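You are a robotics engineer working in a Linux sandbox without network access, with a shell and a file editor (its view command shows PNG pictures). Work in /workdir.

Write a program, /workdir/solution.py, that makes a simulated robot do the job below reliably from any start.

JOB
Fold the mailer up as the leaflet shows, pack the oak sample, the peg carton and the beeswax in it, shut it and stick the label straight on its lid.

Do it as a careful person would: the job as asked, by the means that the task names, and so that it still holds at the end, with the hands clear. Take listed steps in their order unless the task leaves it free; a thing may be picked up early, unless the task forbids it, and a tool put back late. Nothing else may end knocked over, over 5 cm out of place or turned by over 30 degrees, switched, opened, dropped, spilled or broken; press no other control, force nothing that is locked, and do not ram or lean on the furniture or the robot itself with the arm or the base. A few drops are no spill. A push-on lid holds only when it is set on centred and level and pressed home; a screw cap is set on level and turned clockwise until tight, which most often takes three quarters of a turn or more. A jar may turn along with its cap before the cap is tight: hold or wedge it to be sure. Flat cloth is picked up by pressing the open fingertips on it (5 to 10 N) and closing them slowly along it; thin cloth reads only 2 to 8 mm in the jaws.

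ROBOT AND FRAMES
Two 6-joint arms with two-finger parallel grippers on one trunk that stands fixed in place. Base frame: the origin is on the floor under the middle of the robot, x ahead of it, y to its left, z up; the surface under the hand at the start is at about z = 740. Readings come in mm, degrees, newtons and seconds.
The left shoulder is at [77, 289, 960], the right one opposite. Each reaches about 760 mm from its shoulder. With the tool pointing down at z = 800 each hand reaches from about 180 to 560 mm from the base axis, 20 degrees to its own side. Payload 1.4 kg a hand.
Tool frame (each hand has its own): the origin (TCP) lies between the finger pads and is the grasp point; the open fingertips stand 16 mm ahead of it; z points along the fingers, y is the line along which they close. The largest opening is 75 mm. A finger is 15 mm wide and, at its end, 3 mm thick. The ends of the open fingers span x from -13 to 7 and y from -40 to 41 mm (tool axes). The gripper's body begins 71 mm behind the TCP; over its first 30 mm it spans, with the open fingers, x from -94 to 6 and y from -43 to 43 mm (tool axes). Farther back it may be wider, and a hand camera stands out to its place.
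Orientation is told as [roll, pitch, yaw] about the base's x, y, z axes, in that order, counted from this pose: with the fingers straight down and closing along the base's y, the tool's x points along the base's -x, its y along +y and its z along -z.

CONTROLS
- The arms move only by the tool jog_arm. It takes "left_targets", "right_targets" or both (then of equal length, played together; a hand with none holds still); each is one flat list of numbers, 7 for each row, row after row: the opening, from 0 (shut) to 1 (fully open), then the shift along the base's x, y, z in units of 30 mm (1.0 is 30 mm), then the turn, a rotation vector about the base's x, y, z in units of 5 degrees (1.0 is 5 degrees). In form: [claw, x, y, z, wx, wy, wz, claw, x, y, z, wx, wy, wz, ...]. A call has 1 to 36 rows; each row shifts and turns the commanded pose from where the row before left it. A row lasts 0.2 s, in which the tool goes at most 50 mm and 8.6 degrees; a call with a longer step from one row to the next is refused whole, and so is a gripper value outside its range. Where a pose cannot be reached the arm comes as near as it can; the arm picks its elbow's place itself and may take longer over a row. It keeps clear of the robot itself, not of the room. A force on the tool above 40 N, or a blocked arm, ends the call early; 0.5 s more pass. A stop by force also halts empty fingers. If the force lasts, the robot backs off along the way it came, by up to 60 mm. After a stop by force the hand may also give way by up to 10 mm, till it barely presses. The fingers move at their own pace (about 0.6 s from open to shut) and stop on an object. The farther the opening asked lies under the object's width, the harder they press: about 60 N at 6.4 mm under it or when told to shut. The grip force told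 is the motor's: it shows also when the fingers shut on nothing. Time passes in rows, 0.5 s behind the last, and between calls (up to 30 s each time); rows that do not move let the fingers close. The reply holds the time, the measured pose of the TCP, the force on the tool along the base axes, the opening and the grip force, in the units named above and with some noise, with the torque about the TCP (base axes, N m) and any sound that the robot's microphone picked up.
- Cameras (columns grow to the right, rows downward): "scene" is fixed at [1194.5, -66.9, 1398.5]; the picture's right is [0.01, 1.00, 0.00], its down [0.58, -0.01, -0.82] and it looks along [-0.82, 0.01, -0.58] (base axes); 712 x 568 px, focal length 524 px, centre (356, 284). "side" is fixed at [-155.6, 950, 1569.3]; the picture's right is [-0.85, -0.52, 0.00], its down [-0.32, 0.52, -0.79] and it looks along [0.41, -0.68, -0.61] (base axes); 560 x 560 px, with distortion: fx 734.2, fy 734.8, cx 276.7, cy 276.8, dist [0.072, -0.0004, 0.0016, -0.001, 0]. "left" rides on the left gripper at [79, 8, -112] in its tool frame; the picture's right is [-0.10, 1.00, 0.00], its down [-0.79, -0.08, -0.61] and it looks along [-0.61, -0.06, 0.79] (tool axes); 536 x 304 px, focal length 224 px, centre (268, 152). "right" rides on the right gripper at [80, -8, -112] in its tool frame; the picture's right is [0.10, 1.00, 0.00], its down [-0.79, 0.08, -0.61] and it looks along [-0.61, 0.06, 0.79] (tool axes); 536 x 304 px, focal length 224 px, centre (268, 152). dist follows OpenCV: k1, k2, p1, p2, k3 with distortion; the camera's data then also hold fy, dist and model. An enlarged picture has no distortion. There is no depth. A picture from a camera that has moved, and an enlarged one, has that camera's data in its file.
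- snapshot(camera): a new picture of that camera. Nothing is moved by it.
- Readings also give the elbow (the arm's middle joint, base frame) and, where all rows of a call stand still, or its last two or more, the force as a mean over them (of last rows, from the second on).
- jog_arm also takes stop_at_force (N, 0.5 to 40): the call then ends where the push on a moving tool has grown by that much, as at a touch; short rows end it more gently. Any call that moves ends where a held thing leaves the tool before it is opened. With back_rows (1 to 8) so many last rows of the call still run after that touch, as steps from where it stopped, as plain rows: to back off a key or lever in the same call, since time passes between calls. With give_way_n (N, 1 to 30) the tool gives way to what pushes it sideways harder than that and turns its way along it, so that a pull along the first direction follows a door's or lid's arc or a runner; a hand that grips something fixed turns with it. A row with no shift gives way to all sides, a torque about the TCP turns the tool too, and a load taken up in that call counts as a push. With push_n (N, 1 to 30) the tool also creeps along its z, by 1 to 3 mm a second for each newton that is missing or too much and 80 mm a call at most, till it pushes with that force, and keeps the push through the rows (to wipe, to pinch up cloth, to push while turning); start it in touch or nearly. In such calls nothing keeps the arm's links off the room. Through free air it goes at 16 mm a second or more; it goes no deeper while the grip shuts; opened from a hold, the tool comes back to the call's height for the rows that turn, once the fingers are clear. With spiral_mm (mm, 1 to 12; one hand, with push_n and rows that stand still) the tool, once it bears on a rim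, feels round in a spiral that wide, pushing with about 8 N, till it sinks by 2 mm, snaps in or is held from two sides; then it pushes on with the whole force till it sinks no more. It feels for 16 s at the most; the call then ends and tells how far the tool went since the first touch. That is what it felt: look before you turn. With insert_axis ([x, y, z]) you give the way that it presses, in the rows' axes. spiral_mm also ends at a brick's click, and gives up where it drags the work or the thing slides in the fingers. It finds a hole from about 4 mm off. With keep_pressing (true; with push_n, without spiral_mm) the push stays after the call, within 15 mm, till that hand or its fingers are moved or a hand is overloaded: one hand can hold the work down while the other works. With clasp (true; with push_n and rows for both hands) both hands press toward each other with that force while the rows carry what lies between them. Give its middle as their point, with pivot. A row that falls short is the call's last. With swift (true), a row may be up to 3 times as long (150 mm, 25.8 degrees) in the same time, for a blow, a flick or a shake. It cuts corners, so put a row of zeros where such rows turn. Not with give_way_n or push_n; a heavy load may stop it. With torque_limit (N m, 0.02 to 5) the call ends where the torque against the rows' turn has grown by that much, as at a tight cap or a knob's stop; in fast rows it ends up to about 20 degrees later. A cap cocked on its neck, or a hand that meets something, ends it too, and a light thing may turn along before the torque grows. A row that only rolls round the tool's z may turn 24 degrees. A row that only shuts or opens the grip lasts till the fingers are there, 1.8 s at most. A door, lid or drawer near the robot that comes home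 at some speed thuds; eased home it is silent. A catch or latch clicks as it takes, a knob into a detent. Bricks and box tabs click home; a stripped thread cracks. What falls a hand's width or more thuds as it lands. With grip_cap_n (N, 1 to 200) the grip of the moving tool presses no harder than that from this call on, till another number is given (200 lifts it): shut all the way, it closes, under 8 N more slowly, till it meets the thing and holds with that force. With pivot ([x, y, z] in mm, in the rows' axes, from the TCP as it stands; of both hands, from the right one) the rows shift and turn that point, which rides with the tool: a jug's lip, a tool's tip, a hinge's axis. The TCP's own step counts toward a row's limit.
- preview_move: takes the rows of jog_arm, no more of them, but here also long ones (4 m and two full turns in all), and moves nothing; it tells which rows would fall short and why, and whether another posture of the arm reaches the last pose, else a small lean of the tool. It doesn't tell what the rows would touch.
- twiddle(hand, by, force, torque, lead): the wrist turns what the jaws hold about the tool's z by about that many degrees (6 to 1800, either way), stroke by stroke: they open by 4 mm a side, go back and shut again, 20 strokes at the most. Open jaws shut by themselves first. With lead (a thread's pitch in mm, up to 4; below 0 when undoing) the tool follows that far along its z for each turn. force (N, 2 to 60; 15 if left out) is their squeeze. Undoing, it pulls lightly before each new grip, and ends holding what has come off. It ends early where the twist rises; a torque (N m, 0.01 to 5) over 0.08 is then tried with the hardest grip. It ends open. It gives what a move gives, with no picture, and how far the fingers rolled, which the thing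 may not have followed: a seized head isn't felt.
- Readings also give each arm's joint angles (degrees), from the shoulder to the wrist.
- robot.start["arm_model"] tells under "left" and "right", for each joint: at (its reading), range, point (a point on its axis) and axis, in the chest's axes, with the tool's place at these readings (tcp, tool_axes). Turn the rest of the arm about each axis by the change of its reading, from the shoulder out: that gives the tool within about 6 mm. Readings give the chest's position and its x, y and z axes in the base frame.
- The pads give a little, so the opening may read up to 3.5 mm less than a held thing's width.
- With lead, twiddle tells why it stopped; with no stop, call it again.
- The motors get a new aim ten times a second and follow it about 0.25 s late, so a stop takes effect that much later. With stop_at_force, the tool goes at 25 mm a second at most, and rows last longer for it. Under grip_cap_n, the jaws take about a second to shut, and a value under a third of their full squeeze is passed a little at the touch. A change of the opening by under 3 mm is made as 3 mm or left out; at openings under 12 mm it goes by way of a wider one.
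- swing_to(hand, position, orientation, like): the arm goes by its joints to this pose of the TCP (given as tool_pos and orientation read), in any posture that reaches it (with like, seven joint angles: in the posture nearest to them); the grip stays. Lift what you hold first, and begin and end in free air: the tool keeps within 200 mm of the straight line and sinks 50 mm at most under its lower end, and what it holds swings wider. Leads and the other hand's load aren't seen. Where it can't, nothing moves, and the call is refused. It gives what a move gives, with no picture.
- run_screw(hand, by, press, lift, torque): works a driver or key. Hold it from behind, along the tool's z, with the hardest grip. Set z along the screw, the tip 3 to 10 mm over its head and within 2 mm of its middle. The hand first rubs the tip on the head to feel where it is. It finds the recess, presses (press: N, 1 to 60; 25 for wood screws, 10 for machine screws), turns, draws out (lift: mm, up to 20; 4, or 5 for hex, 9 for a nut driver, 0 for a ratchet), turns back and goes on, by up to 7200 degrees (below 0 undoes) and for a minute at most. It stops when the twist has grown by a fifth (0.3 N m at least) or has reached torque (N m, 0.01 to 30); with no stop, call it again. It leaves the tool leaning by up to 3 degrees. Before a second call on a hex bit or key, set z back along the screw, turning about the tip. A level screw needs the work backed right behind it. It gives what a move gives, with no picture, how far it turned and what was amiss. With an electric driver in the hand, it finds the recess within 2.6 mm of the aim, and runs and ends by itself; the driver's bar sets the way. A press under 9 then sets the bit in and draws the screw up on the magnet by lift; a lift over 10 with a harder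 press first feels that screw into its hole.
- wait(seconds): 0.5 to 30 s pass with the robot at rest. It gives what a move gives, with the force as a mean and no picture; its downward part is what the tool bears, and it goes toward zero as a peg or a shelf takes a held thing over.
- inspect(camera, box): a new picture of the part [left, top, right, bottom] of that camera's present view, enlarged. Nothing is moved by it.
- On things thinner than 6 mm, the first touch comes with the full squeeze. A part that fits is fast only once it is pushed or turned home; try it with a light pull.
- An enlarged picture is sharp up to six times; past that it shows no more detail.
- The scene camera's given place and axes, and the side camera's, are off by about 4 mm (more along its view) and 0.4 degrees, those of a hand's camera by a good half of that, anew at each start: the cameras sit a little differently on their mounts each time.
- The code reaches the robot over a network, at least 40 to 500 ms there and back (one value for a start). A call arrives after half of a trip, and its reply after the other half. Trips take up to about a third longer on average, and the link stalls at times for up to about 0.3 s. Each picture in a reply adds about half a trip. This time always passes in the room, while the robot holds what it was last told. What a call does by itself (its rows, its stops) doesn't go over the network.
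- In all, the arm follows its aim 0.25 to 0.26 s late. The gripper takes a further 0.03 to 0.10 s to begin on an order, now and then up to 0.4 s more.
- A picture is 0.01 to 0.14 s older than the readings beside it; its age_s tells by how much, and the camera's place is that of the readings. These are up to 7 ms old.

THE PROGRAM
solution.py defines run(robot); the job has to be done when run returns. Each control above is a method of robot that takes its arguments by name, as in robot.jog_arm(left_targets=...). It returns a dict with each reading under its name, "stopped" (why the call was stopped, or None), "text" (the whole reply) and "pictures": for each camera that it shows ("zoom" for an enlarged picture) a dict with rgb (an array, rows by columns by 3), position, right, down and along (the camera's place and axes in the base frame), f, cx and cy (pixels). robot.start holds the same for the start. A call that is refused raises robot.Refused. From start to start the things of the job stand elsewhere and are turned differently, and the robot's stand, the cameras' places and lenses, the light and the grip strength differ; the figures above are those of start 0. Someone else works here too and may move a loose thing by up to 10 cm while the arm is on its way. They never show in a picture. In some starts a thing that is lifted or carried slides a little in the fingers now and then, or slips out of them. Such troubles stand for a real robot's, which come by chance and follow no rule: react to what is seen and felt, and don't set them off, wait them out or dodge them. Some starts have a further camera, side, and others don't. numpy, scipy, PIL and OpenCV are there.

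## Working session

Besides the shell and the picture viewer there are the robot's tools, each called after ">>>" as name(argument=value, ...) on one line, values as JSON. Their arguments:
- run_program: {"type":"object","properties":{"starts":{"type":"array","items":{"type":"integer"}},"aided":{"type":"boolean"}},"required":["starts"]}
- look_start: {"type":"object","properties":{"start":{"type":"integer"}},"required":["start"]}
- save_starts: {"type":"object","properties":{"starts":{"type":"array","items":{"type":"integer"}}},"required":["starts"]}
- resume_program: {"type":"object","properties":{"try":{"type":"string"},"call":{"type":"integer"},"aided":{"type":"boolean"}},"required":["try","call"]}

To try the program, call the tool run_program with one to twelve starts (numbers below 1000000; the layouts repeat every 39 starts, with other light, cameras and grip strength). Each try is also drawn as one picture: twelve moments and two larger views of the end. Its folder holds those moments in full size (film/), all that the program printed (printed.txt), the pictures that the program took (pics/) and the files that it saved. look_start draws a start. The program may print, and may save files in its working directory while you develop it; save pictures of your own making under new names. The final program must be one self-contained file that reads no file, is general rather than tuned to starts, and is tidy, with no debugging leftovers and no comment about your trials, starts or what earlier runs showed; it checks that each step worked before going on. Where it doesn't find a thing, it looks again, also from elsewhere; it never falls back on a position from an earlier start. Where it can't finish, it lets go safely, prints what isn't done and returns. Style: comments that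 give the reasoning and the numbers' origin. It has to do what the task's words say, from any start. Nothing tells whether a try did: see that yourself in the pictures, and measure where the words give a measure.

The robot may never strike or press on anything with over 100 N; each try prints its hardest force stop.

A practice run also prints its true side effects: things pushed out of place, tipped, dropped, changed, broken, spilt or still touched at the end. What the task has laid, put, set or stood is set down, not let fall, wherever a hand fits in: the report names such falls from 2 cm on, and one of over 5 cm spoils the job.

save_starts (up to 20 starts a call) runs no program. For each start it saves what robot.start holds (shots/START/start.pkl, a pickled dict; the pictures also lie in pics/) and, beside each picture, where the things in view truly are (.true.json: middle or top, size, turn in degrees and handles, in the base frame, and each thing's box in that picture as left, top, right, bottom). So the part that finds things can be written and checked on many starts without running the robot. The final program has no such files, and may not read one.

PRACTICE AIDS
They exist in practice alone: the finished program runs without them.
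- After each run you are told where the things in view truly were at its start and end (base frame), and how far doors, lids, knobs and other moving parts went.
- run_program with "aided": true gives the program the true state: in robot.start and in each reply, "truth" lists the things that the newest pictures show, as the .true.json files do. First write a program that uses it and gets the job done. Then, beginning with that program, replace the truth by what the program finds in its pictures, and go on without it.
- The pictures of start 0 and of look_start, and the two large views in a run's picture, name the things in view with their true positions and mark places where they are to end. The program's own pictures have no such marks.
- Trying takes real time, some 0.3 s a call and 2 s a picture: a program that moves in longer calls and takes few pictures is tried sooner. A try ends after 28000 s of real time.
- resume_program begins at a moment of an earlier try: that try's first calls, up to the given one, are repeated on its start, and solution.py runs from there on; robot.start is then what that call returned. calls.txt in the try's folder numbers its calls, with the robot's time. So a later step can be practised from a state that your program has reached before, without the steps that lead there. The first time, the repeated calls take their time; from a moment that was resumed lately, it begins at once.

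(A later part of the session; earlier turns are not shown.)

```bash
cd /workdir && cat src/e_work.py src/g_fold.py
```

```text
# ---------------------------------------------------------------- folding

def hinge(crease, angle):
    _, at, axis, _ = PANELS[crease]
    return spin(axis, angle, at)


def steps(first, last, size=14):
    return np.linspace(first, last, int(abs(last - first) / size) + 2)


def blend(x, knots, *rows):
    """Each row's value at x, of values told at the knots."""
    return [np.interp(x, knots, row) for row in rows]


OTHER = {"left": "right", "right": "left"}
NOTHING = np.zeros(3)
PARKED = aim((200, -10, 100), 0, (20, 0), OPEN)


class Worker(Rig):
    """Moves about the mailer. All are told in its frame, as for the right hand; the left mirrors them."""

    def placed(self, hand, aims):
        return [(a.mirrored() if hand == "left" else a).moved(self.world.floor()) for a in aims]

    def own(self, hand):
        """The hand's last aim, as the moves tell it."""
        last = self.arms[hand].aim.moved(inverse(self.world.floor()))
        return last.mirrored() if hand == "left" else last

    def angle(self, crease):
        return self.world.angles()[crease]

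    def panel(self, hand, name, changed=()):
        """A panel's frame as the hand's moves tell it, with some creases at other angles than now."""
        angles = {crease.replace(hand, "right") if hand in crease else crease.replace("right", "left"): angle
                  for crease, angle in self.world.angles().items()}
        return panel_frames(np.eye(4), {**angles, **dict(changed)})[name]

    def move(self, hand, *aims, **options):
        self.go(**options, **{hand: self.placed(hand, aims)})

    def press(self, hand, *aims, speed=50, rest=0, **options):
        return self.play({hand: self.placed(hand, aims)}, speed, rest, **options)

    def park(self, *hands):
        paths = {}
        for hand in hands:
            now = self.own(hand).but(force=NOTHING)
            height = apply(now.tool, now.at)[2]
            paths[hand] = self.placed(hand, [now.moved(shift(z=max(105 - height, 0))), PARKED])
        self.go(**paths)
        for hand in hands:
            if self.arms[hand].adrift:
                self.anchor(hand)

    def survey(self, ranges=(), slid=3, cameras=HANDS):
        """Looks how the mailer lies; `ranges` tell between which angles the creases that were worked on may be."""
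        world, views = self.world, [self.view(name) for name in cameras]
        ranges = dict(ranges)
        choices = {world.index(crease): steps(*span, 2.5) for crease, span in ranges.items()}
        if slid > 5:
            choices.update({index: world.x[index] + np.linspace(-1, 1, 15) * reach
                            for index, reach in zip(world.at["mailer"], (slid, slid, slid / 3))})
        world.search(views, choices)
        for crease in ranges:
            world.expect(crease, self.angle(crease), 4)
        world.loosen(slid, slid / 3)
        return world.fit(views)

    def hold(self, hand, spot, camera, lean, width=0, force=22):
        """Presses the mailer on the table with the fingertips."""
        down = touch((*spot, CARD), -Z, camera, lean, width)
        self.move(hand, down.moved(shift(z=105)), down.moved(shift(z=6)))
        self.press(hand, down, down.but(force=-force * Z), speed=70)

    def let_go(self, hand):
        self.press(hand, self.own(hand).but(force=NOTHING), speed=100)
        self.park(hand)


# ---------------------------------------------------------------- folding

TOWARD = {"back": 1, "front": -1}


# A point on the cut edge of each panel that has to come up off the table.
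EDGES = {"back ear": (144, 88), "front ear": (144, -88), "outer": (235.3, 0)}


class Folder(Pusher):
    def pad(self, hand, crease, angle, overlap, along=0.0, across=0.0):
        """The outer finger's pad on the cut edge of an ear or side flap; from 35 degrees on it slips down behind it."""
        frame = self.panel(hand, "right " + crease, {"right " + crease: angle})
        lean = np.interp(angle, (10, 60), (18 if crease == "outer" else 8, 27))
        overlap = np.interp(angle, (35, 70), (overlap, 10))
        return hooked(frame, EDGES[crease], -X, -90, (lean, 0), (0, -16, 16.3), overlap, along, across, 32)

    def take_edge(self, hand, ear):
        """Brings the pad to bear on the edge, as low as the table lets it. Returns how far it reaches under the edge."""
        rest = self.angle(f"{hand} {ear}")
        overlap = np.clip(apply(self.panel(hand, "right " + ear), (*EDGES[ear], 0))[2], 0, 10)
        on = self.pad(hand, ear, rest, overlap)
        clear, down = on.moved(shift(overlap / 2 - 0.5)).but(40), -3 * Z * (overlap < 10)
        self.move(hand, clear.moved(shift(z=5)), speed=80, within=1)
        self.press(hand, clear.but(force=down), speed=30, rest=1)
        self.press(hand, on.but(force=down / 3 - 3.5 * X), speed=30, rest=1); self.show("edge", hand)
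        return rest, overlap

    def fold_ear(self, hand, ear):
        """Folds an ear flat on its wall, from where it springs back upright. The pad's friction lifts a flat edge only
        till it pops over, at some 20 degrees; but the crease then keeps it a few mm up, and the pad gets a better hold."""
        name = f"{hand} {ear}"
        self.hold(OTHER[hand], *(((70, 37), 0, (30, -2)) if ear == "back ear" else ((76, -39), 0, (33, 2))))
        over = self.pad(hand, ear, 0, 0).but(40).moved(shift(4, 0, 25))
        self.move(hand, over.moved(shift(z=85)))
        for _ in range(10):
            self.move(hand, over)
            self.survey({name: (0, 30)}, 1)
            rest, overlap = self.take_edge(hand, ear)
            top = 174 if overlap > 2.8 else 24
            path = [self.pad(hand, ear, a, overlap, np.interp(a, (30, 75), (3.5, 0)), 1.2) for a in steps(rest, top, 10)[1:]]
            self.press(hand, *path[:2], speed=50)
            self.press(hand, *path[2:], *[self.pad(hand, ear, top, 10, 0, 4)] * (top > 90), speed=70, rest=1); self.show("top", hand)
            if top < 90:
                self.move(hand, path[-1].but(40, NOTHING).moved(shift(14, 0, 5)))
                continue
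            back = [self.pad(hand, ear, a, 10) for a in steps(top, 82, 25)]
            self.press(hand, *back, back[-1].moved(shift(15)), speed=170)
            self.move(hand, over.moved(shift(25, 0, 60)))
            self.world.expect(name, 93, 4)
            self.survey({name: (0, 100)})
            if self.angle(name) > 80:
                self.park(hand)
                return self.let_go(OTHER[hand])
        raise Hindered(f"the {name} did not come up")

    def crease_flap(self, hand):
        """A side flap is too stiff for the pad's friction. The other hand lifts the blank by the ear next to it, so
        that the pad gets well under the flap's edge, and sets it down again."""
        other, ear = OTHER[hand], self.angle(f"{hand} front ear")

        def holding(angle, height=0.0, force=0.0):
            jaws = aim(apply(hinge("left front ear", angle), (-133, -100, CARD / 2)), -90, (angle - 90, 0), 0, -force * Z, (0, 0, 10))
            # The blank tips about its far corner, the line from the wing to the tuck flap, 377 mm from the ear.
            return jaws.moved(spin(unit((-71, 84, 0)), np.degrees(height / 377), (141, 214, 0)))

        self.stand_by(hand)
        self.pinch(other, holding(104).moved(shift(0.8 * (ear - 104))), 200)
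        self.press(other, holding(112), holding(112, 40, -1), speed=80, rest=1); self.show("lifted", other)
        on = self.pad(hand, "outer", 17, 13).moved(shift(5))
        self.move(hand, on.but(44).moved(shift(6, 0, 50)), on.but(44).moved(shift(6)), within=2)
        self.press(hand, on.but(force=-3 * X), speed=40, rest=1); self.show("edge", hand)
        self.play({other: self.placed(other, [holding(112), holding(112, 0, 8)]),
                   hand: self.placed(hand, [self.pad(hand, "outer", 22, 13, 3, 1.2)])}, 50, 1); self.show("down", hand, other)
        self.press(hand, *[self.pad(hand, "outer", a, 13, np.interp(a, (30, 75), (3, 0)), 1.2) for a in steps(22, 60, 10)[1:]], speed=70, rest=1)
        self.show("top", hand, other)
        back = [self.pad(hand, "outer", a, 13) for a in steps(60, 20)]
        self.press(hand, *back, back[-1].but(44).moved(shift(8)), speed=120)
        self.stand_by(hand)
        self.press(other, holding(102, 0, 4), speed=100)
        self.unpinch(other)
        self.park(hand)
        self.world.expect(f"{hand} outer", 24, 4)
        self.survey({f"{hand} outer": (0, 40), f"{hand} front ear": (80, 105)}, 8)

    def pinching(self, wall, angle, lean, width=0.0, press=0.0, turn=0.0):
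        """The jaws round the corner of an ear; they push toward the wall's crease (`press`) and round it (`turn`)."""
        s = TOWARD[wall]
        point = apply(hinge(wall, angle), (88.5, s * 106, 44.5))
        radius = unit((point - (0, s * 59, CARD / 2)) * (0, 1, 1))
        return aim(point, -90, (0, lean), width, turn * np.cross(s * X, radius) - press * radius, (0, 0, 10))

    def pinch(self, hand, around, grip):
        around = around.but(34, NOTHING)
        self.move(hand, around.moved(shift(0, -20, 70)), around, within=2)
        self.press(hand, around.but(0), rest=9, grip_cap_n=grip); self.show("pinched", hand)

    def unpinch(self, hand):
        loose = self.own(hand).but(force=NOTHING)
        self.press(hand, loose, speed=100)
        self.press(hand, loose.but(30), rest=2, grip_cap_n=200)
        tip = apply(loose.tool, (0, 0, 16))
        away = max(np.degrees(np.arcsin(-loose.tool[1, 2])), 0)
        self.move(hand, loose.but(30).moved(shift(0, -30, 40) @ spin(X, away, tip)))
        self.park(hand)

    def raise_front(self, hand):
        """Sets the front wall upright by its ear. The lid leaves no room to turn the hand with it, so the ear turns
        between jaws that barely press."""
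        rest = self.angle("front")

        def pinching(angle):
            turn = np.interp(angle, (rest - 10, 10 + 1.8 * rest), (0, 5.5))
            return self.pinching("front", angle, np.interp(angle, (rest, 91), (-24, -12)), 0, 0, turn)

        self.pinch(hand, pinching(rest), 4)
        self.press(hand, *[pinching(a) for a in steps(rest, 95, 10)], speed=60); self.show("front", hand)
        self.press(hand, pinching(95).moved(shift(z=-6)).but(force=-12 * Z), rest=1); self.show("up", hand)

    def stroke(self, hand, wall, last, lean):
        """Turns a wall on to `last` degrees by a firm grip on its ear, taken with the given lean, and keeps hold of it.
        The hand turns with the wall and presses down beside the crease, so that the blank needs no other hold."""
        first, s = self.angle(wall), TOWARD[wall]

        def turned(angle, force, torque=300.0):
            tool = self.pinching(wall, first, lean).moved(hinge(wall, angle - first)).tool
            return Aim(tool, 0, -force * Z, apply(inverse(tool), (88.5, s * (59 - torque / force), 0)))

        self.pinch(hand, self.pinching(wall, first, lean), 200)
        if self.arms[OTHER[hand]].aim.width == 0:
            self.press(hand, turned(first, 4, 150), speed=60)
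            self.unpinch(OTHER[hand])
        self.press(hand, *[turned(a, np.interp(a, (30, 90), (4, 10))) for a in steps(first, last, 8)[1:]], speed=50, rest=1)
        self.show(f"{wall} {last}", hand)
        self.world.expect(wall, last - 1, 2)
        self.survey({wall: (last - 15, last + 5)}, 8)

    def crease_front(self):
        self.stroke("right", "front", 33, -5)
        self.stroke("left", "front", 70, -16)
        self.stroke("right", "front", 94, -20)
        self.unpinch("right")
        self.world.expect("front", 45, 4)
        self.survey({"front": (20, 70)}, 6)

    def bend_lid_back(self, hand):
        def pushing(angle, force):
            frame = self.panel(hand, "lid", {"lid": angle})
            return touch(apply(frame, (68, 215, CARD)), -frame[:3, 2], -34, (16, -26), 0, -force * frame[:3, 2])

        near = pushing(0, 0).moved(shift(y=-20))
        self.move(hand, near.moved(shift(60, -30, 20)), near)
        self.press(hand, *[pushing(a, 2) for a in steps(0, -66)], speed=80, rest=1); self.show("bent", hand, OTHER[hand])
        self.press(hand, *[pushing(a, 0) for a in steps(-66, -15)], near, near.moved(shift(60, -30, 0)), speed=170)
        self.park(hand)
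        self.survey({"lid": (-50, 5), "back": (50, 70)}, 6)

    def astride(self, tilt, force=0.0, height=66.7):
        """The open fingers on the top edges of both ears, or with a tilt on the back one alone."""
        level = aim((88.5, 0, height), 0, (20, 0), 65, at=(-0.7, 0, 16.3))
        tilted = level.moved(spin(-X, tilt, (0, 35, height)))
        return Aim(tilted.tool, 65, -force * Z, (-0.7, -35 if tilt else -3, 16.3))

    def close_walls(self, hand):
        other = OTHER[hand]
        down = self.astride(9)
        self.move(other, down.moved(shift(20, -10, 50)), down.moved(shift(z=8)), within=1.5)
        self.press(other, down, self.astride(9, 16), speed=40, rest=1); self.show("landed", other)
        self.unpinch(hand); self.show("alone", other)
        self.survey({"back": (60, 95), "lid": (-60, 0)}, 4)
        self.raise_front(hand)
        self.press(other, self.astride(0, 22), speed=30, rest=1); self.show("both", other)
        self.unpinch(hand); self.show("alone", other)
        self.survey({"back": (60, 95), "front": (40, 95), "lid": (-60, 0)}, 4)

    def rolled(self, hand, outer, top, inner):
        return self.panel(hand, "right inner", {"right outer": outer, "right top": top, "right inner": inner})

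    def roll_side(self, hand):
        def pushing(outer, top, inner, force):
            frame = self.rolled(hand, outer, top, inner)
            lean = blend(top + inner, (0, 66, 90, 180), (24, 20, 20, 0), (-6, -18, -18, -8))
            point = apply(frame, (np.interp(inner, (0, 90), (221, 211)), -19, 0))
            width = OPEN if top < 90 else (np.interp(inner, (60, 90), (101, 96)) - point[0]) / cos(lean[0])
            return touch(point, frame[:3, 2], -90, lean, width, force * frame[:3, 2], 1)

        def lifting(outer, force):
            width = np.interp(outer, (45, 90), (10, OPEN))
            return hooked(self.rolled(hand, outer, 0, 0), (235.3, -12), -X, -90, (24, -6), (0, width / 2 + 4.5, 16.3), 14,
                          force * np.interp(outer, (40, 75), (1.5, 0)), force, width)

        rest = self.angle(hand + " outer")
        near = lifting(rest, 0).moved(shift(8))
        self.move(hand, near.moved(shift(10, 0, 40)), near, within=2)
        self.press(hand, *[lifting(a, np.interp(a, (rest, 85), (0.5, 1.3))) for a in steps(rest, 90)], speed=70); self.show("upright", hand)
        self.press(hand, *[pushing(90, a, 0, 2.5) for a in steps(15, 90)], speed=70); self.show("level", hand)
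        self.press(hand, *[pushing(90, 90, a, 3) for a in steps(0, 45, 10)[1:]], speed=50); self.show("45", hand)
        self.press(hand, *[pushing(90, 90, a, np.interp(a, (45, 80), (3, 0))) for a in steps(45, 72, 10)[1:]], speed=50); self.show("72", hand)
        # The tabs scrape on the floor. Rolling the squeezing hand outward draws the inner wall up by the 2 mm they need.
        for lean, grip in ((0, 18), (13, 25), (13, 200), (0, 200), (18, 200), (0, 200)):
            self.press(hand, aim((88.5, -19, 29), -90, (lean, -8), 0, -3 * Z), rest=4, grip_cap_n=grip); self.show(f"pinched {lean}", hand)
            if self.arms[hand].width < 11:
                break
        else:
            raise Hindered(f"the {hand} inner wall did not go down")
        shut = aim((89.7, -19, 29), -90, (0, -8), 32)
        self.press(hand, shut, rest=3, grip_cap_n=200); self.show("opened", hand)
        self.move(hand, shut.moved(shift(0, -15, 70)))
        for crease in ("outer", "top", "inner"):
            self.world.expect(f"{hand} {crease}", 90, 0.5)
        self.survey((), 3)
        down = aim((87, 0, 72), -90, (0, -8), 0)
        self.move(hand, down.moved(shift(z=25)), down.moved(shift(z=7)), within=1.5)
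        self.press(hand, down.but(force=-13 * Z), speed=30, rest=2); self.show("home", hand)
        self.let_go(hand)

    def hold_side(self, hand):
        on = self.astride(0, 0, 73)
        self.move(hand, on.moved(shift(z=35)), on.moved(shift(z=7)), within=2)
        self.press(hand, on, self.astride(0, 20, 73), speed=60); self.show("holds", hand)
```

```bash
cd /workdir && cat src/b_see.py src/c_world.py
```

```text
# ---------------------------------------------------------------- pictures

def balanced(rgb):
    """Takes out a camera's colour cast: the wooden table gets 0.68 of its red as blue, the card 2.2 times."""
    red, green, blue = rgb[::3, ::3].reshape(-1, 3).T + 1
    tints = []
    for ratio, kind in ((0.68, (red > 1.2 * blue) & (red > 70) & (green > 0.75 * red) & (green < 0.97 * red)),
                        (2.2, (blue > 1.65 * red) & (blue > 55) & (green > 1.25 * red))):
        if kind.mean() > 0.03:
            tints.append(np.median(blue[kind] / red[kind]) / ratio)
    tint = np.clip(np.mean(tints), 0.8, 1.25) if tints else 1.0
    return rgb * np.float32([tint ** 0.5, 1, tint ** -0.5])


class View:
    """A picture with its camera."""

    def __init__(self, picture):
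        self.rgb = balanced(np.asarray(picture["rgb"]).astype(np.float32))
        axes = np.array([picture["right"], picture["down"], picture["along"]], float).T
        self.told = pose(Rotation.from_matrix(axes).as_matrix(), picture["position"])
        self.camera = self.told
        self.f = np.array([picture["f"], picture.get("fy", picture["f"])])
        self.centre = np.array([picture["cx"], picture["cy"]]) - 0.5
        self.dist = picture.get("dist")
        self.size = np.array(self.rgb.shape[1::-1])

    def project(self, points):
        d = apply(inverse(self.camera), points)
        xy = d[..., :2] / np.maximum(d[..., 2:], 1e-3)
        if self.dist is not None:
            k1, k2, p1, p2, k3 = self.dist
            x, y = xy[..., 0], xy[..., 1]
            r2 = np.minimum(x * x + y * y, 2.0)
            k = 1 + r2 * (k1 + r2 * (k2 + r2 * k3))
            xy = np.stack([x * k + 2 * p1 * x * y + p2 * (r2 + 2 * x * x),
                           y * k + 2 * p2 * x * y + p1 * (r2 + 2 * y * y)], -1)
        return xy * self.f + self.centre

    def depth(self, points):
        return (np.asarray(points, float) - self.camera[:3, 3]) @ self.camera[:3, 2]

    def shows(self, points, margin=0):
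        p = self.project(points)
        return (self.depth(points) > 30) & np.all((p >= margin) & (p <= self.size - 1 - margin), -1)


def pick(image, pixels):
    """The image's values at a table of pixels; not a number outside of it."""
    p = np.clip(pixels, -99, 9999).astype(np.float32)
    return cv2.remap(image, p[..., 0], p[..., 1], cv2.INTER_LINEAR,
                     borderMode=cv2.BORDER_CONSTANT, borderValue=(np.nan,) * 3)


def robust_step(J, misses, width, prior, start):
    """Least squares that pays little heed to misses far over `width`; `prior` pulls start + step to zero."""
    step = np.zeros(len(start))
    for _ in range(6):
        weight = 1 / (1 + ((misses - J @ step) / width) ** 2) ** 2 / (2 * width) ** 2
        information = J.T @ (J * weight[:, None]) + prior
        step = np.linalg.solve(information, J.T @ (weight * misses) - prior @ start)
    return step, information


def nominal_mount(hand):
    s = 1 if hand == "left" else -1
    axes = [[-0.0975 * s, 0.9952, 0], [-0.7871, -0.077 * s, -0.612], [-0.6091, -0.0597 * s, 0.7908]]
    return pose(Rotation.from_matrix(np.array(axes).T).as_matrix(), (79.5, 7.75 * s, -111.35))


# A finger's outline as its camera sees it, in tool axes with y counted from the pad.
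FINGER_BACK = [(6, y, z) for y, z in ((2.67, 14), (3.01, 12), (3.35, 10), (3.89, 7), (4.42, 4), (5.14, 0), (5.84, -4),
                                      (6.55, -8), (7.51, -12), (9.15, -16), (10.83, -20), (12.51, -24), (14.18, -28))]
FINGER_PAD = [(x, 0, z) for x, z in ((-8.12, 13), (-9.93, 11), (-12.52, 8), (-16.12, 4), (-19.13, 0), (-21.68, -4),
                                     (-24.24, -8), (-26.82, -12), (-29.42, -16), (-31.94, -20))]
FINGER_END = [(6, 1.5, 15.49)]


def find_mount(view, hand):
    """Where the camera truly sits in the tool's frame, from the outline of the dark, fully open fingers."""
    nominal = nominal_mount(hand)
    bright = view.rgb.max(2)
    lines = [(np.array(line) + 37.5 * Y) * (1, s, 1) for s in (1, -1) for line in (FINGER_BACK, FINGER_PAD, FINGER_END)]
    view.camera = nominal
    normals = []
    for line, sense in zip(lines, (1, -1, 0, -1, 1, 0)):
        across = np.gradient(view.project(line), axis=0)[:, ::-1] * (1, -1) if sense else np.array([[0, -1.0]])
        normals += [unit(a) * (sense * np.sign(a[0]) or 1) for a in across]
    points, normals = np.concatenate(lines), np.array(normals)

    def pixels(error):
        view.camera = nudge(error, nominal[:3, 3]) @ nominal
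        return view.project(points)

    error = np.zeros(6)
    for reach in (14, 12, 8, 4, 2):
        p = pixels(error)
        steps = np.arange(-reach - 3, reach + 3.1, 0.5)
        line = pick(bright, p[:, None] + normals[:, None] * steps[:, None])
        rise = line[:, 4:] - line[:, :-4]
        contrast = rise / (line[:, :-4] + 15)
        near = contrast[:, 3:-3].argmax(1)[:, None] + np.arange(7)
        weight = np.maximum(np.take_along_axis(rise, near, 1), 1e-3) ** 2
        misses = (weight * steps[near + 2]).sum(1) / weight.sum(1)
        J = np.stack([((pixels(error + e / 20) - p) * normals).sum(1) * 20 for e in np.eye(6)], 1)
        clear = contrast.max(1) > 0.15
        error = error + robust_step(J[clear], misses[clear], reach / 8,
                                    np.diag(np.array([3, 3, 3, 0.2, 0.2, 0.2]) ** -2), error)[0]
    return nudge(error, nominal[:3, 3]) @ nominal, np.mean(clear & (np.abs(misses) < 0.6))


def hand_mask(view, tool, width):
    """The part of a picture that a gripper covers."""
    mask = np.zeros(view.size[::-1], np.uint8)
    blade = np.array([(7, -1, 17), (7, 4, 17), (-8, -1, 17), (7, 10, -12), (7, 31, -62), (-57, -1, -26), (7, -1, -62),
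                      (-98, -1, -44), (-98, 28, -62), (-98, -1, -62)]) + width / 2 * Y
    body = [(x, y, z) for x in (7, -98) for y in (-56, 56) for z in (-60, -100)]
    for part in (blade, blade * (1, -1, 1), body):
        points = apply(tool, part)
        if view.depth(points).min() > 5:
            hull = cv2.convexHull(np.round(np.clip(view.project(points), -3000, 3000)).astype(np.int32))
            cv2.fillConvexPoly(mask, hull, 1)
    return mask


def card_votes(view):
    """At half size: 1 where a view shows blue card, -1 where it shows wood, 0 where the robot may be in the way."""
    red, _, blue = cv2.resize(view.rgb, None, fx=0.5, fy=0.5, interpolation=cv2.INTER_AREA).transpose(2, 0, 1)
    return (blue > 1.45 * red + 3).astype(np.float32) - (red > 1.2 * blue + 3)


def silhouette(view, frames, shape):
    """The half-size pixels that the blank covers."""
    mask = np.zeros(shape, np.uint8)
    for name, frame in frames.items():
        corners = apply(frame, PANELS[name][3])
        if view.depth(corners).min() > 10:
            cv2.fillPoly(mask, [np.round(view.project(corners) * 4 - 2).astype(np.int32)], 1, shift=3)
    return mask


def first_card(frames, eye, points):
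    """How far beyond each point the ray from the eye first meets the blank (mm; below 0 in front of it)."""
    nearest = np.full(len(points), np.inf)
    for k, frame in enumerate(frames.values()):
        back = inverse(frame)
        origin, rays = apply(back, eye), (points - eye) @ back[:3, :3].T
        t = (CARD / 2 - origin[2]) / np.where(np.abs(rays[:, 2]) < 1e-6, 1e-6, rays[:, 2])
        hit = (t > 0) & (owner_at(origin + rays * t[:, None]) == k + 1)
        nearest[hit] = np.minimum(nearest[hit], t[hit])
    return (nearest - 1) * np.linalg.norm(points - eye, axis=1)


class Edges:
    """The blank's edges that a view should show, and where it does show them."""

    def __init__(self, view, frames, hidden):
        eye = view.camera[:3, 3]
        T = np.array(list(frames.values()))[EDGE_PANEL]
        middle = np.einsum("nij,nj->ni", T[:, :3, :3], EDGE_POINT) + T[:, :3, 3]
        out = np.einsum("nij,nj->ni", T[:, :3, :3], EDGE_NORMAL)
        sight = (eye - middle) / np.linalg.norm(eye - middle, axis=1, keepdims=True)
        facing = (sight * T[:, :3, 2]).sum(1)
        points = middle + T[:, :3, 2] * np.sign(facing)[:, None] * CARD / 2
        across = np.cross(np.cross(T[:, :3, 2], out), sight)
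        across /= np.maximum(np.linalg.norm(across, axis=1, keepdims=True), 1e-9)
        across *= np.sign((across * out).sum(1))[:, None]
        scale = view.f[0] / np.maximum(view.depth(points), 1)
        # Against more card an edge shows only by its brown cut face, if that is over a pixel wide.
        gap = np.maximum(3.5, 2.5 / scale)[:, None]
        bare = np.isinf(first_card(frames, eye, points + across * gap))
        cut_width = -CARD * np.sign(facing) * (across * T[:, :3, 2]).sum(1) * scale
        keep = view.shows(points, 4) & (np.abs(facing) > 0.17) & (first_card(frames, eye, points) > -4)
        keep &= bare | (EDGE_CUT & (cut_width > 1.2))
        pixels = view.project(points)
        ij = np.clip(np.round(pixels), 0, view.size - 1).astype(int)
        keep &= hidden[ij[:, 1], ij[:, 0]] == 0
        self.panel, self.points, self.bare = EDGE_PANEL[keep], points[keep], bare[keep]
        self.pixels = pixels[keep]
        along = view.project(self.points + np.cross(T[keep, :3, 2], out[keep]) / 10) - self.pixels
        normal = along[:, ::-1] * (1, -1) / np.maximum(np.linalg.norm(along, axis=1, keepdims=True), 1e-9)
        # Pixels along the normal for each millimetre that a point moves along x, y and z.
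        slope = np.stack([((view.project(self.points + e / 10) - self.pixels) * normal).sum(1) * 10 for e in (X, Y, Z)], 1)
        sense = np.sign((slope * across[keep]).sum(1))[:, None]
        self.normal, self.scale = normal * sense, np.linalg.norm(slope, axis=1)
        self.across = slope * sense / self.scale[:, None]

    def search(self, view, reach):
        """For each point, how many mm outward the nearest end of the blue lies, and whether there is one in reach."""
        n = int(min(self.scale.max() * reach, 100)) + 8
        steps = np.arange(-n, n + 1)
        line = pick(view.rgb, self.pixels[:, None] + self.normal[:, None] * steps[:, None])
        # Wood and cut edges have 0.68 of their red as blue, so this is near zero on both.
        blue = line[..., 2] - 0.68 * line[..., 0]
        card = line[..., 2] > 1.45 * line[..., 0] + 3
        warm = line[..., 0] > 1.12 * line[..., 2] + 2
        k = np.arange(3, len(steps) - 7)
        level = np.where(self.bare, 0.5, 0.62)[:, None] * (blue[:, k - 2] + blue[:, k - 3]) / 2
        edge = card[:, k - 2] & card[:, k - 3] & (blue[:, k] >= level) & (blue[:, k + 1] < level)
        # Grey beyond an edge is the robot in front of the card.
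        edge &= np.where(self.bare[:, None], warm[:, k + 2] | warm[:, k + 4] | warm[:, k + 7],
                         warm[:, k + 1] | warm[:, k + 2] | card[:, k + 4] | card[:, k + 7])
        distance = np.where(edge, np.abs(steps[k] + 0.5), np.inf)
        best, rows = distance.argmin(1), np.arange(len(distance))
        a, b = blue[rows, k[best]], blue[rows, k[best] + 1]
        offset = steps[k[best]] + (a - level[rows, best]) / np.maximum(a - b, 1e-3)
        found = distance.min(1) < np.maximum(self.scale * reach, 2)
        return np.where(found, offset, 0) / self.scale, found


# ---------------------------------------------------------------- what is known

class World:
    """A Kalman filter over the errors of both arms, the fixed cameras, the mailer's place and its creases."""

    def __init__(self, start):
        self.chains = {hand: Chain(start, hand) for hand in HANDS}
        spread = {"mailer": [30, 30, 10], "creases": [0.2] * len(CREASES)}
        for hand in HANDS:
            spread[hand, "joints"] = [1, 1.5, 1.5, 3, 3, 3]
            spread[hand, "base"] = [10, 10, 8, 0.7, 0.7, 0.7]
            spread[hand, "tool"] = [1, 1, 1]
            spread[hand, "sag"] = [0.15, 0.15, 0.2]
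            spread[hand, "play"] = [0.04, 0.03, 0.03, 0.07, 0.07, 0.07]
            spread[hand, "drift"] = DRIFT
        for camera in ("scene", "side"):
            spread[camera] = [5, 5, 5, 0.4, 0.4, 0.4]
        ends = np.cumsum([len(s) for s in spread.values()])
        self.at = {key: np.arange(end - len(s), end) for (key, s), end in zip(spread.items(), ends)}
        self.x = np.zeros(ends[-1])
        self.P = np.diag(np.concatenate(list(spread.values())) ** 2.0)
        for hand in HANDS:
            self.x[self.at[hand, "sag"]] = (0.28, 0.1, 0.42)
            self.x[self.at[hand, "play"]] = (-0.14, -0.02, 0, -0.03, -0.04, -0.08)
        self.mounts = {hand: nominal_mount(hand) for hand in HANDS}
        self.last_seen_at = {hand: self.chains[hand].at for hand in HANDS}

    def floor(self):
        x, y, yaw = self.x[self.at["mailer"]]
        return shift(x, y, TABLE) @ spin(Z, yaw)

    def angles(self):
        return dict(zip(CREASES, self.x[self.at["creases"]]))

    def frames(self):
        return panel_frames(self.floor(), self.angles())

    def reset(self, index, values, spread):
        self.x[index] = values
        self.P[index, :] = self.P[:, index] = 0
        self.P[index, index] = np.square(spread)

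    def index(self, crease):
        return self.at["creases"][CREASES.index(crease)]

    def expect(self, crease, angle, spread):
        self.reset([self.index(crease)], angle, spread)

    def loosen(self, mm, degrees):
        """The mailer may have slid by about that much."""
        index = self.at["mailer"]
        self.P[index, index] += np.square([mm, mm, degrees])

    def sag(self, hand, q):
        """What each of the three pitch joints bears: the reach of the next joint's middle, in units of 250 mm."""
        tool, points, axes = self.chains[hand].forward(q)
        middles = np.array([points[3], (points[3] + points[5]) / 2, (points[5] + tool[:3, 3]) / 2])
        return np.cross(middles - points[1:4], -Z) @ axes[1] / (250, 250, 100)

    def correction(self, hand, q, way):
        """The pose that carries the tool from where it is read to where it is."""
        chain, x, at = self.chains[hand], self.x, self.at
        error = x[at[hand, "joints"]] + x[at[hand, "drift"]] + x[at[hand, "play"]] * way
        error[1:4] += x[at[hand, "sag"]] * self.sag(hand, q)
        return (nudge(x[at[hand, "base"]], chain.points[0]) @ chain.forward(q + error)[0]
                @ shift(*x[at[hand, "tool"]]) @ inverse(chain.forward(q)[0]))

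    def place(self, view):
        """Sets the view's camera; returns a point and how the camera moves about it with each unknown."""
        A = np.zeros((6, len(self.x)))
        if view.name not in HANDS:
            about = view.told[:3, 3]
            view.camera = nudge(self.x[self.at[view.name]], about) @ view.told
            A[:, self.at[view.name]] = np.eye(6)
            return about, A
        hand, chain = view.name, self.chains[view.name]
        tool = self.correction(hand, view.q, view.way) @ view.told @ inverse(nominal_mount(hand))
        view.camera = tool @ self.mounts[hand]
        J = chain.jacobian(view.q)
        A[:, self.at[hand, "joints"]] = A[:, self.at[hand, "drift"]] = J
        A[:, self.at[hand, "sag"]] = J[:, 1:4] * self.sag(hand, view.q)
        A[:, self.at[hand, "play"]] = J * view.way
        A[:, self.at[hand, "base"]] = np.eye(6)
        A[:3, self.at[hand, "base"][3:]] = np.radians(np.cross(np.eye(3), tool[:3, 3] - chain.points[0])).T
        A[:3, self.at[hand, "tool"]] = tool[:3, :3]
        return tool[:3, 3], A

    def wander(self, hand, q):
        """The part of an arm's error that no model holds fades as the arm leaves the place where it was seen."""
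        kept = 0.8 * np.exp(-np.linalg.norm(q - self.last_seen_at[hand]) / 60)
        index = self.at[hand, "drift"]
        self.x[index] *= kept
        self.P[index, :] *= kept
        self.P[:, index] *= kept
        self.P[index, index] += (1 - kept ** 2) * np.square(DRIFT)
        self.last_seen_at[hand] = q

    def misses(self, view, reach):
        """How far the view's edges lie from where they are expected, and how the unknowns move them."""
        about, A = self.place(view)
        frames = self.frames()
        edges = Edges(view, frames, view.hidden)
        if len(edges.points) == 0:
            return edges, np.zeros((0, len(self.x))), np.zeros(0), np.zeros(0, bool)
        misses, found = edges.search(view, reach)
        points, across = edges.points, edges.across
        J = -np.hstack([across, np.radians(np.cross(points - about, across))]) @ A
        J[:, self.at["mailer"]] = np.c_[across[:, :2], np.radians(np.cross(points - frames["floor"][:3, 3], across)[:, 2])]
        for k, name in enumerate(CREASES):
            _, at, axis, _ = PANELS[name]
            rides = np.array([name in lineage(panel) for panel in PANELS])[edges.panel]
            moment = np.radians(np.cross(points - apply(frames[name], at), across)) @ frames[name][:3, :3] @ axis
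            J[:, self.at["creases"][k]] = moment * rides
        return edges, J, misses, found

    def search(self, views, choices):
        """Tries each unknown's values (index -> values) in turn, and keeps those whose silhouette covers most card."""
        votes = [card_votes(view) for view in views]

        def score(index, value):
            self.x[index] = value
            frames = self.frames()
            return sum(cv2.mean(vote * silhouette(view, frames, vote.shape))[0] for view, vote in zip(views, votes))

        for index, values in list(choices.items()) * min(len(choices), 3):
            # Of values that look alike, the one that was expected wins.
            values = sorted([self.x[index], *values], key=lambda value: abs(value - self.x[index]))
            self.x[index] = values[int(np.argmax([score(index, value) - 2e-6 * k for k, value in enumerate(values)]))]

    def fit(self, views, reaches=(12, 8, 5, 3, 2, 2)):
        """Moves the unknowns till the blank's edges lie on those in the views. Returns the share that does."""
        for view in views:
            if view.name in HANDS:
                self.wander(view.name, view.q)
        before, prior = self.x.copy(), np.linalg.inv(self.P)
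        for reach in reaches:
            parts = [self.misses(view, reach) for view in views]
            J, misses, found = (np.concatenate([part[k] for part in parts]) for k in (1, 2, 3))
            step, information = robust_step(J[found], misses[found], reach / 3, prior, self.x - before)
            self.x = self.x + step
        self.P = np.linalg.inv(information)
        for view in views:
            self.place(view)
        good = found & (np.abs(misses - J @ step) < 1.2)
        return good.sum(), len(good)


DRIFT = [0.08, 0.1, 0.1, 0.2, 0.2, 0.2]
```

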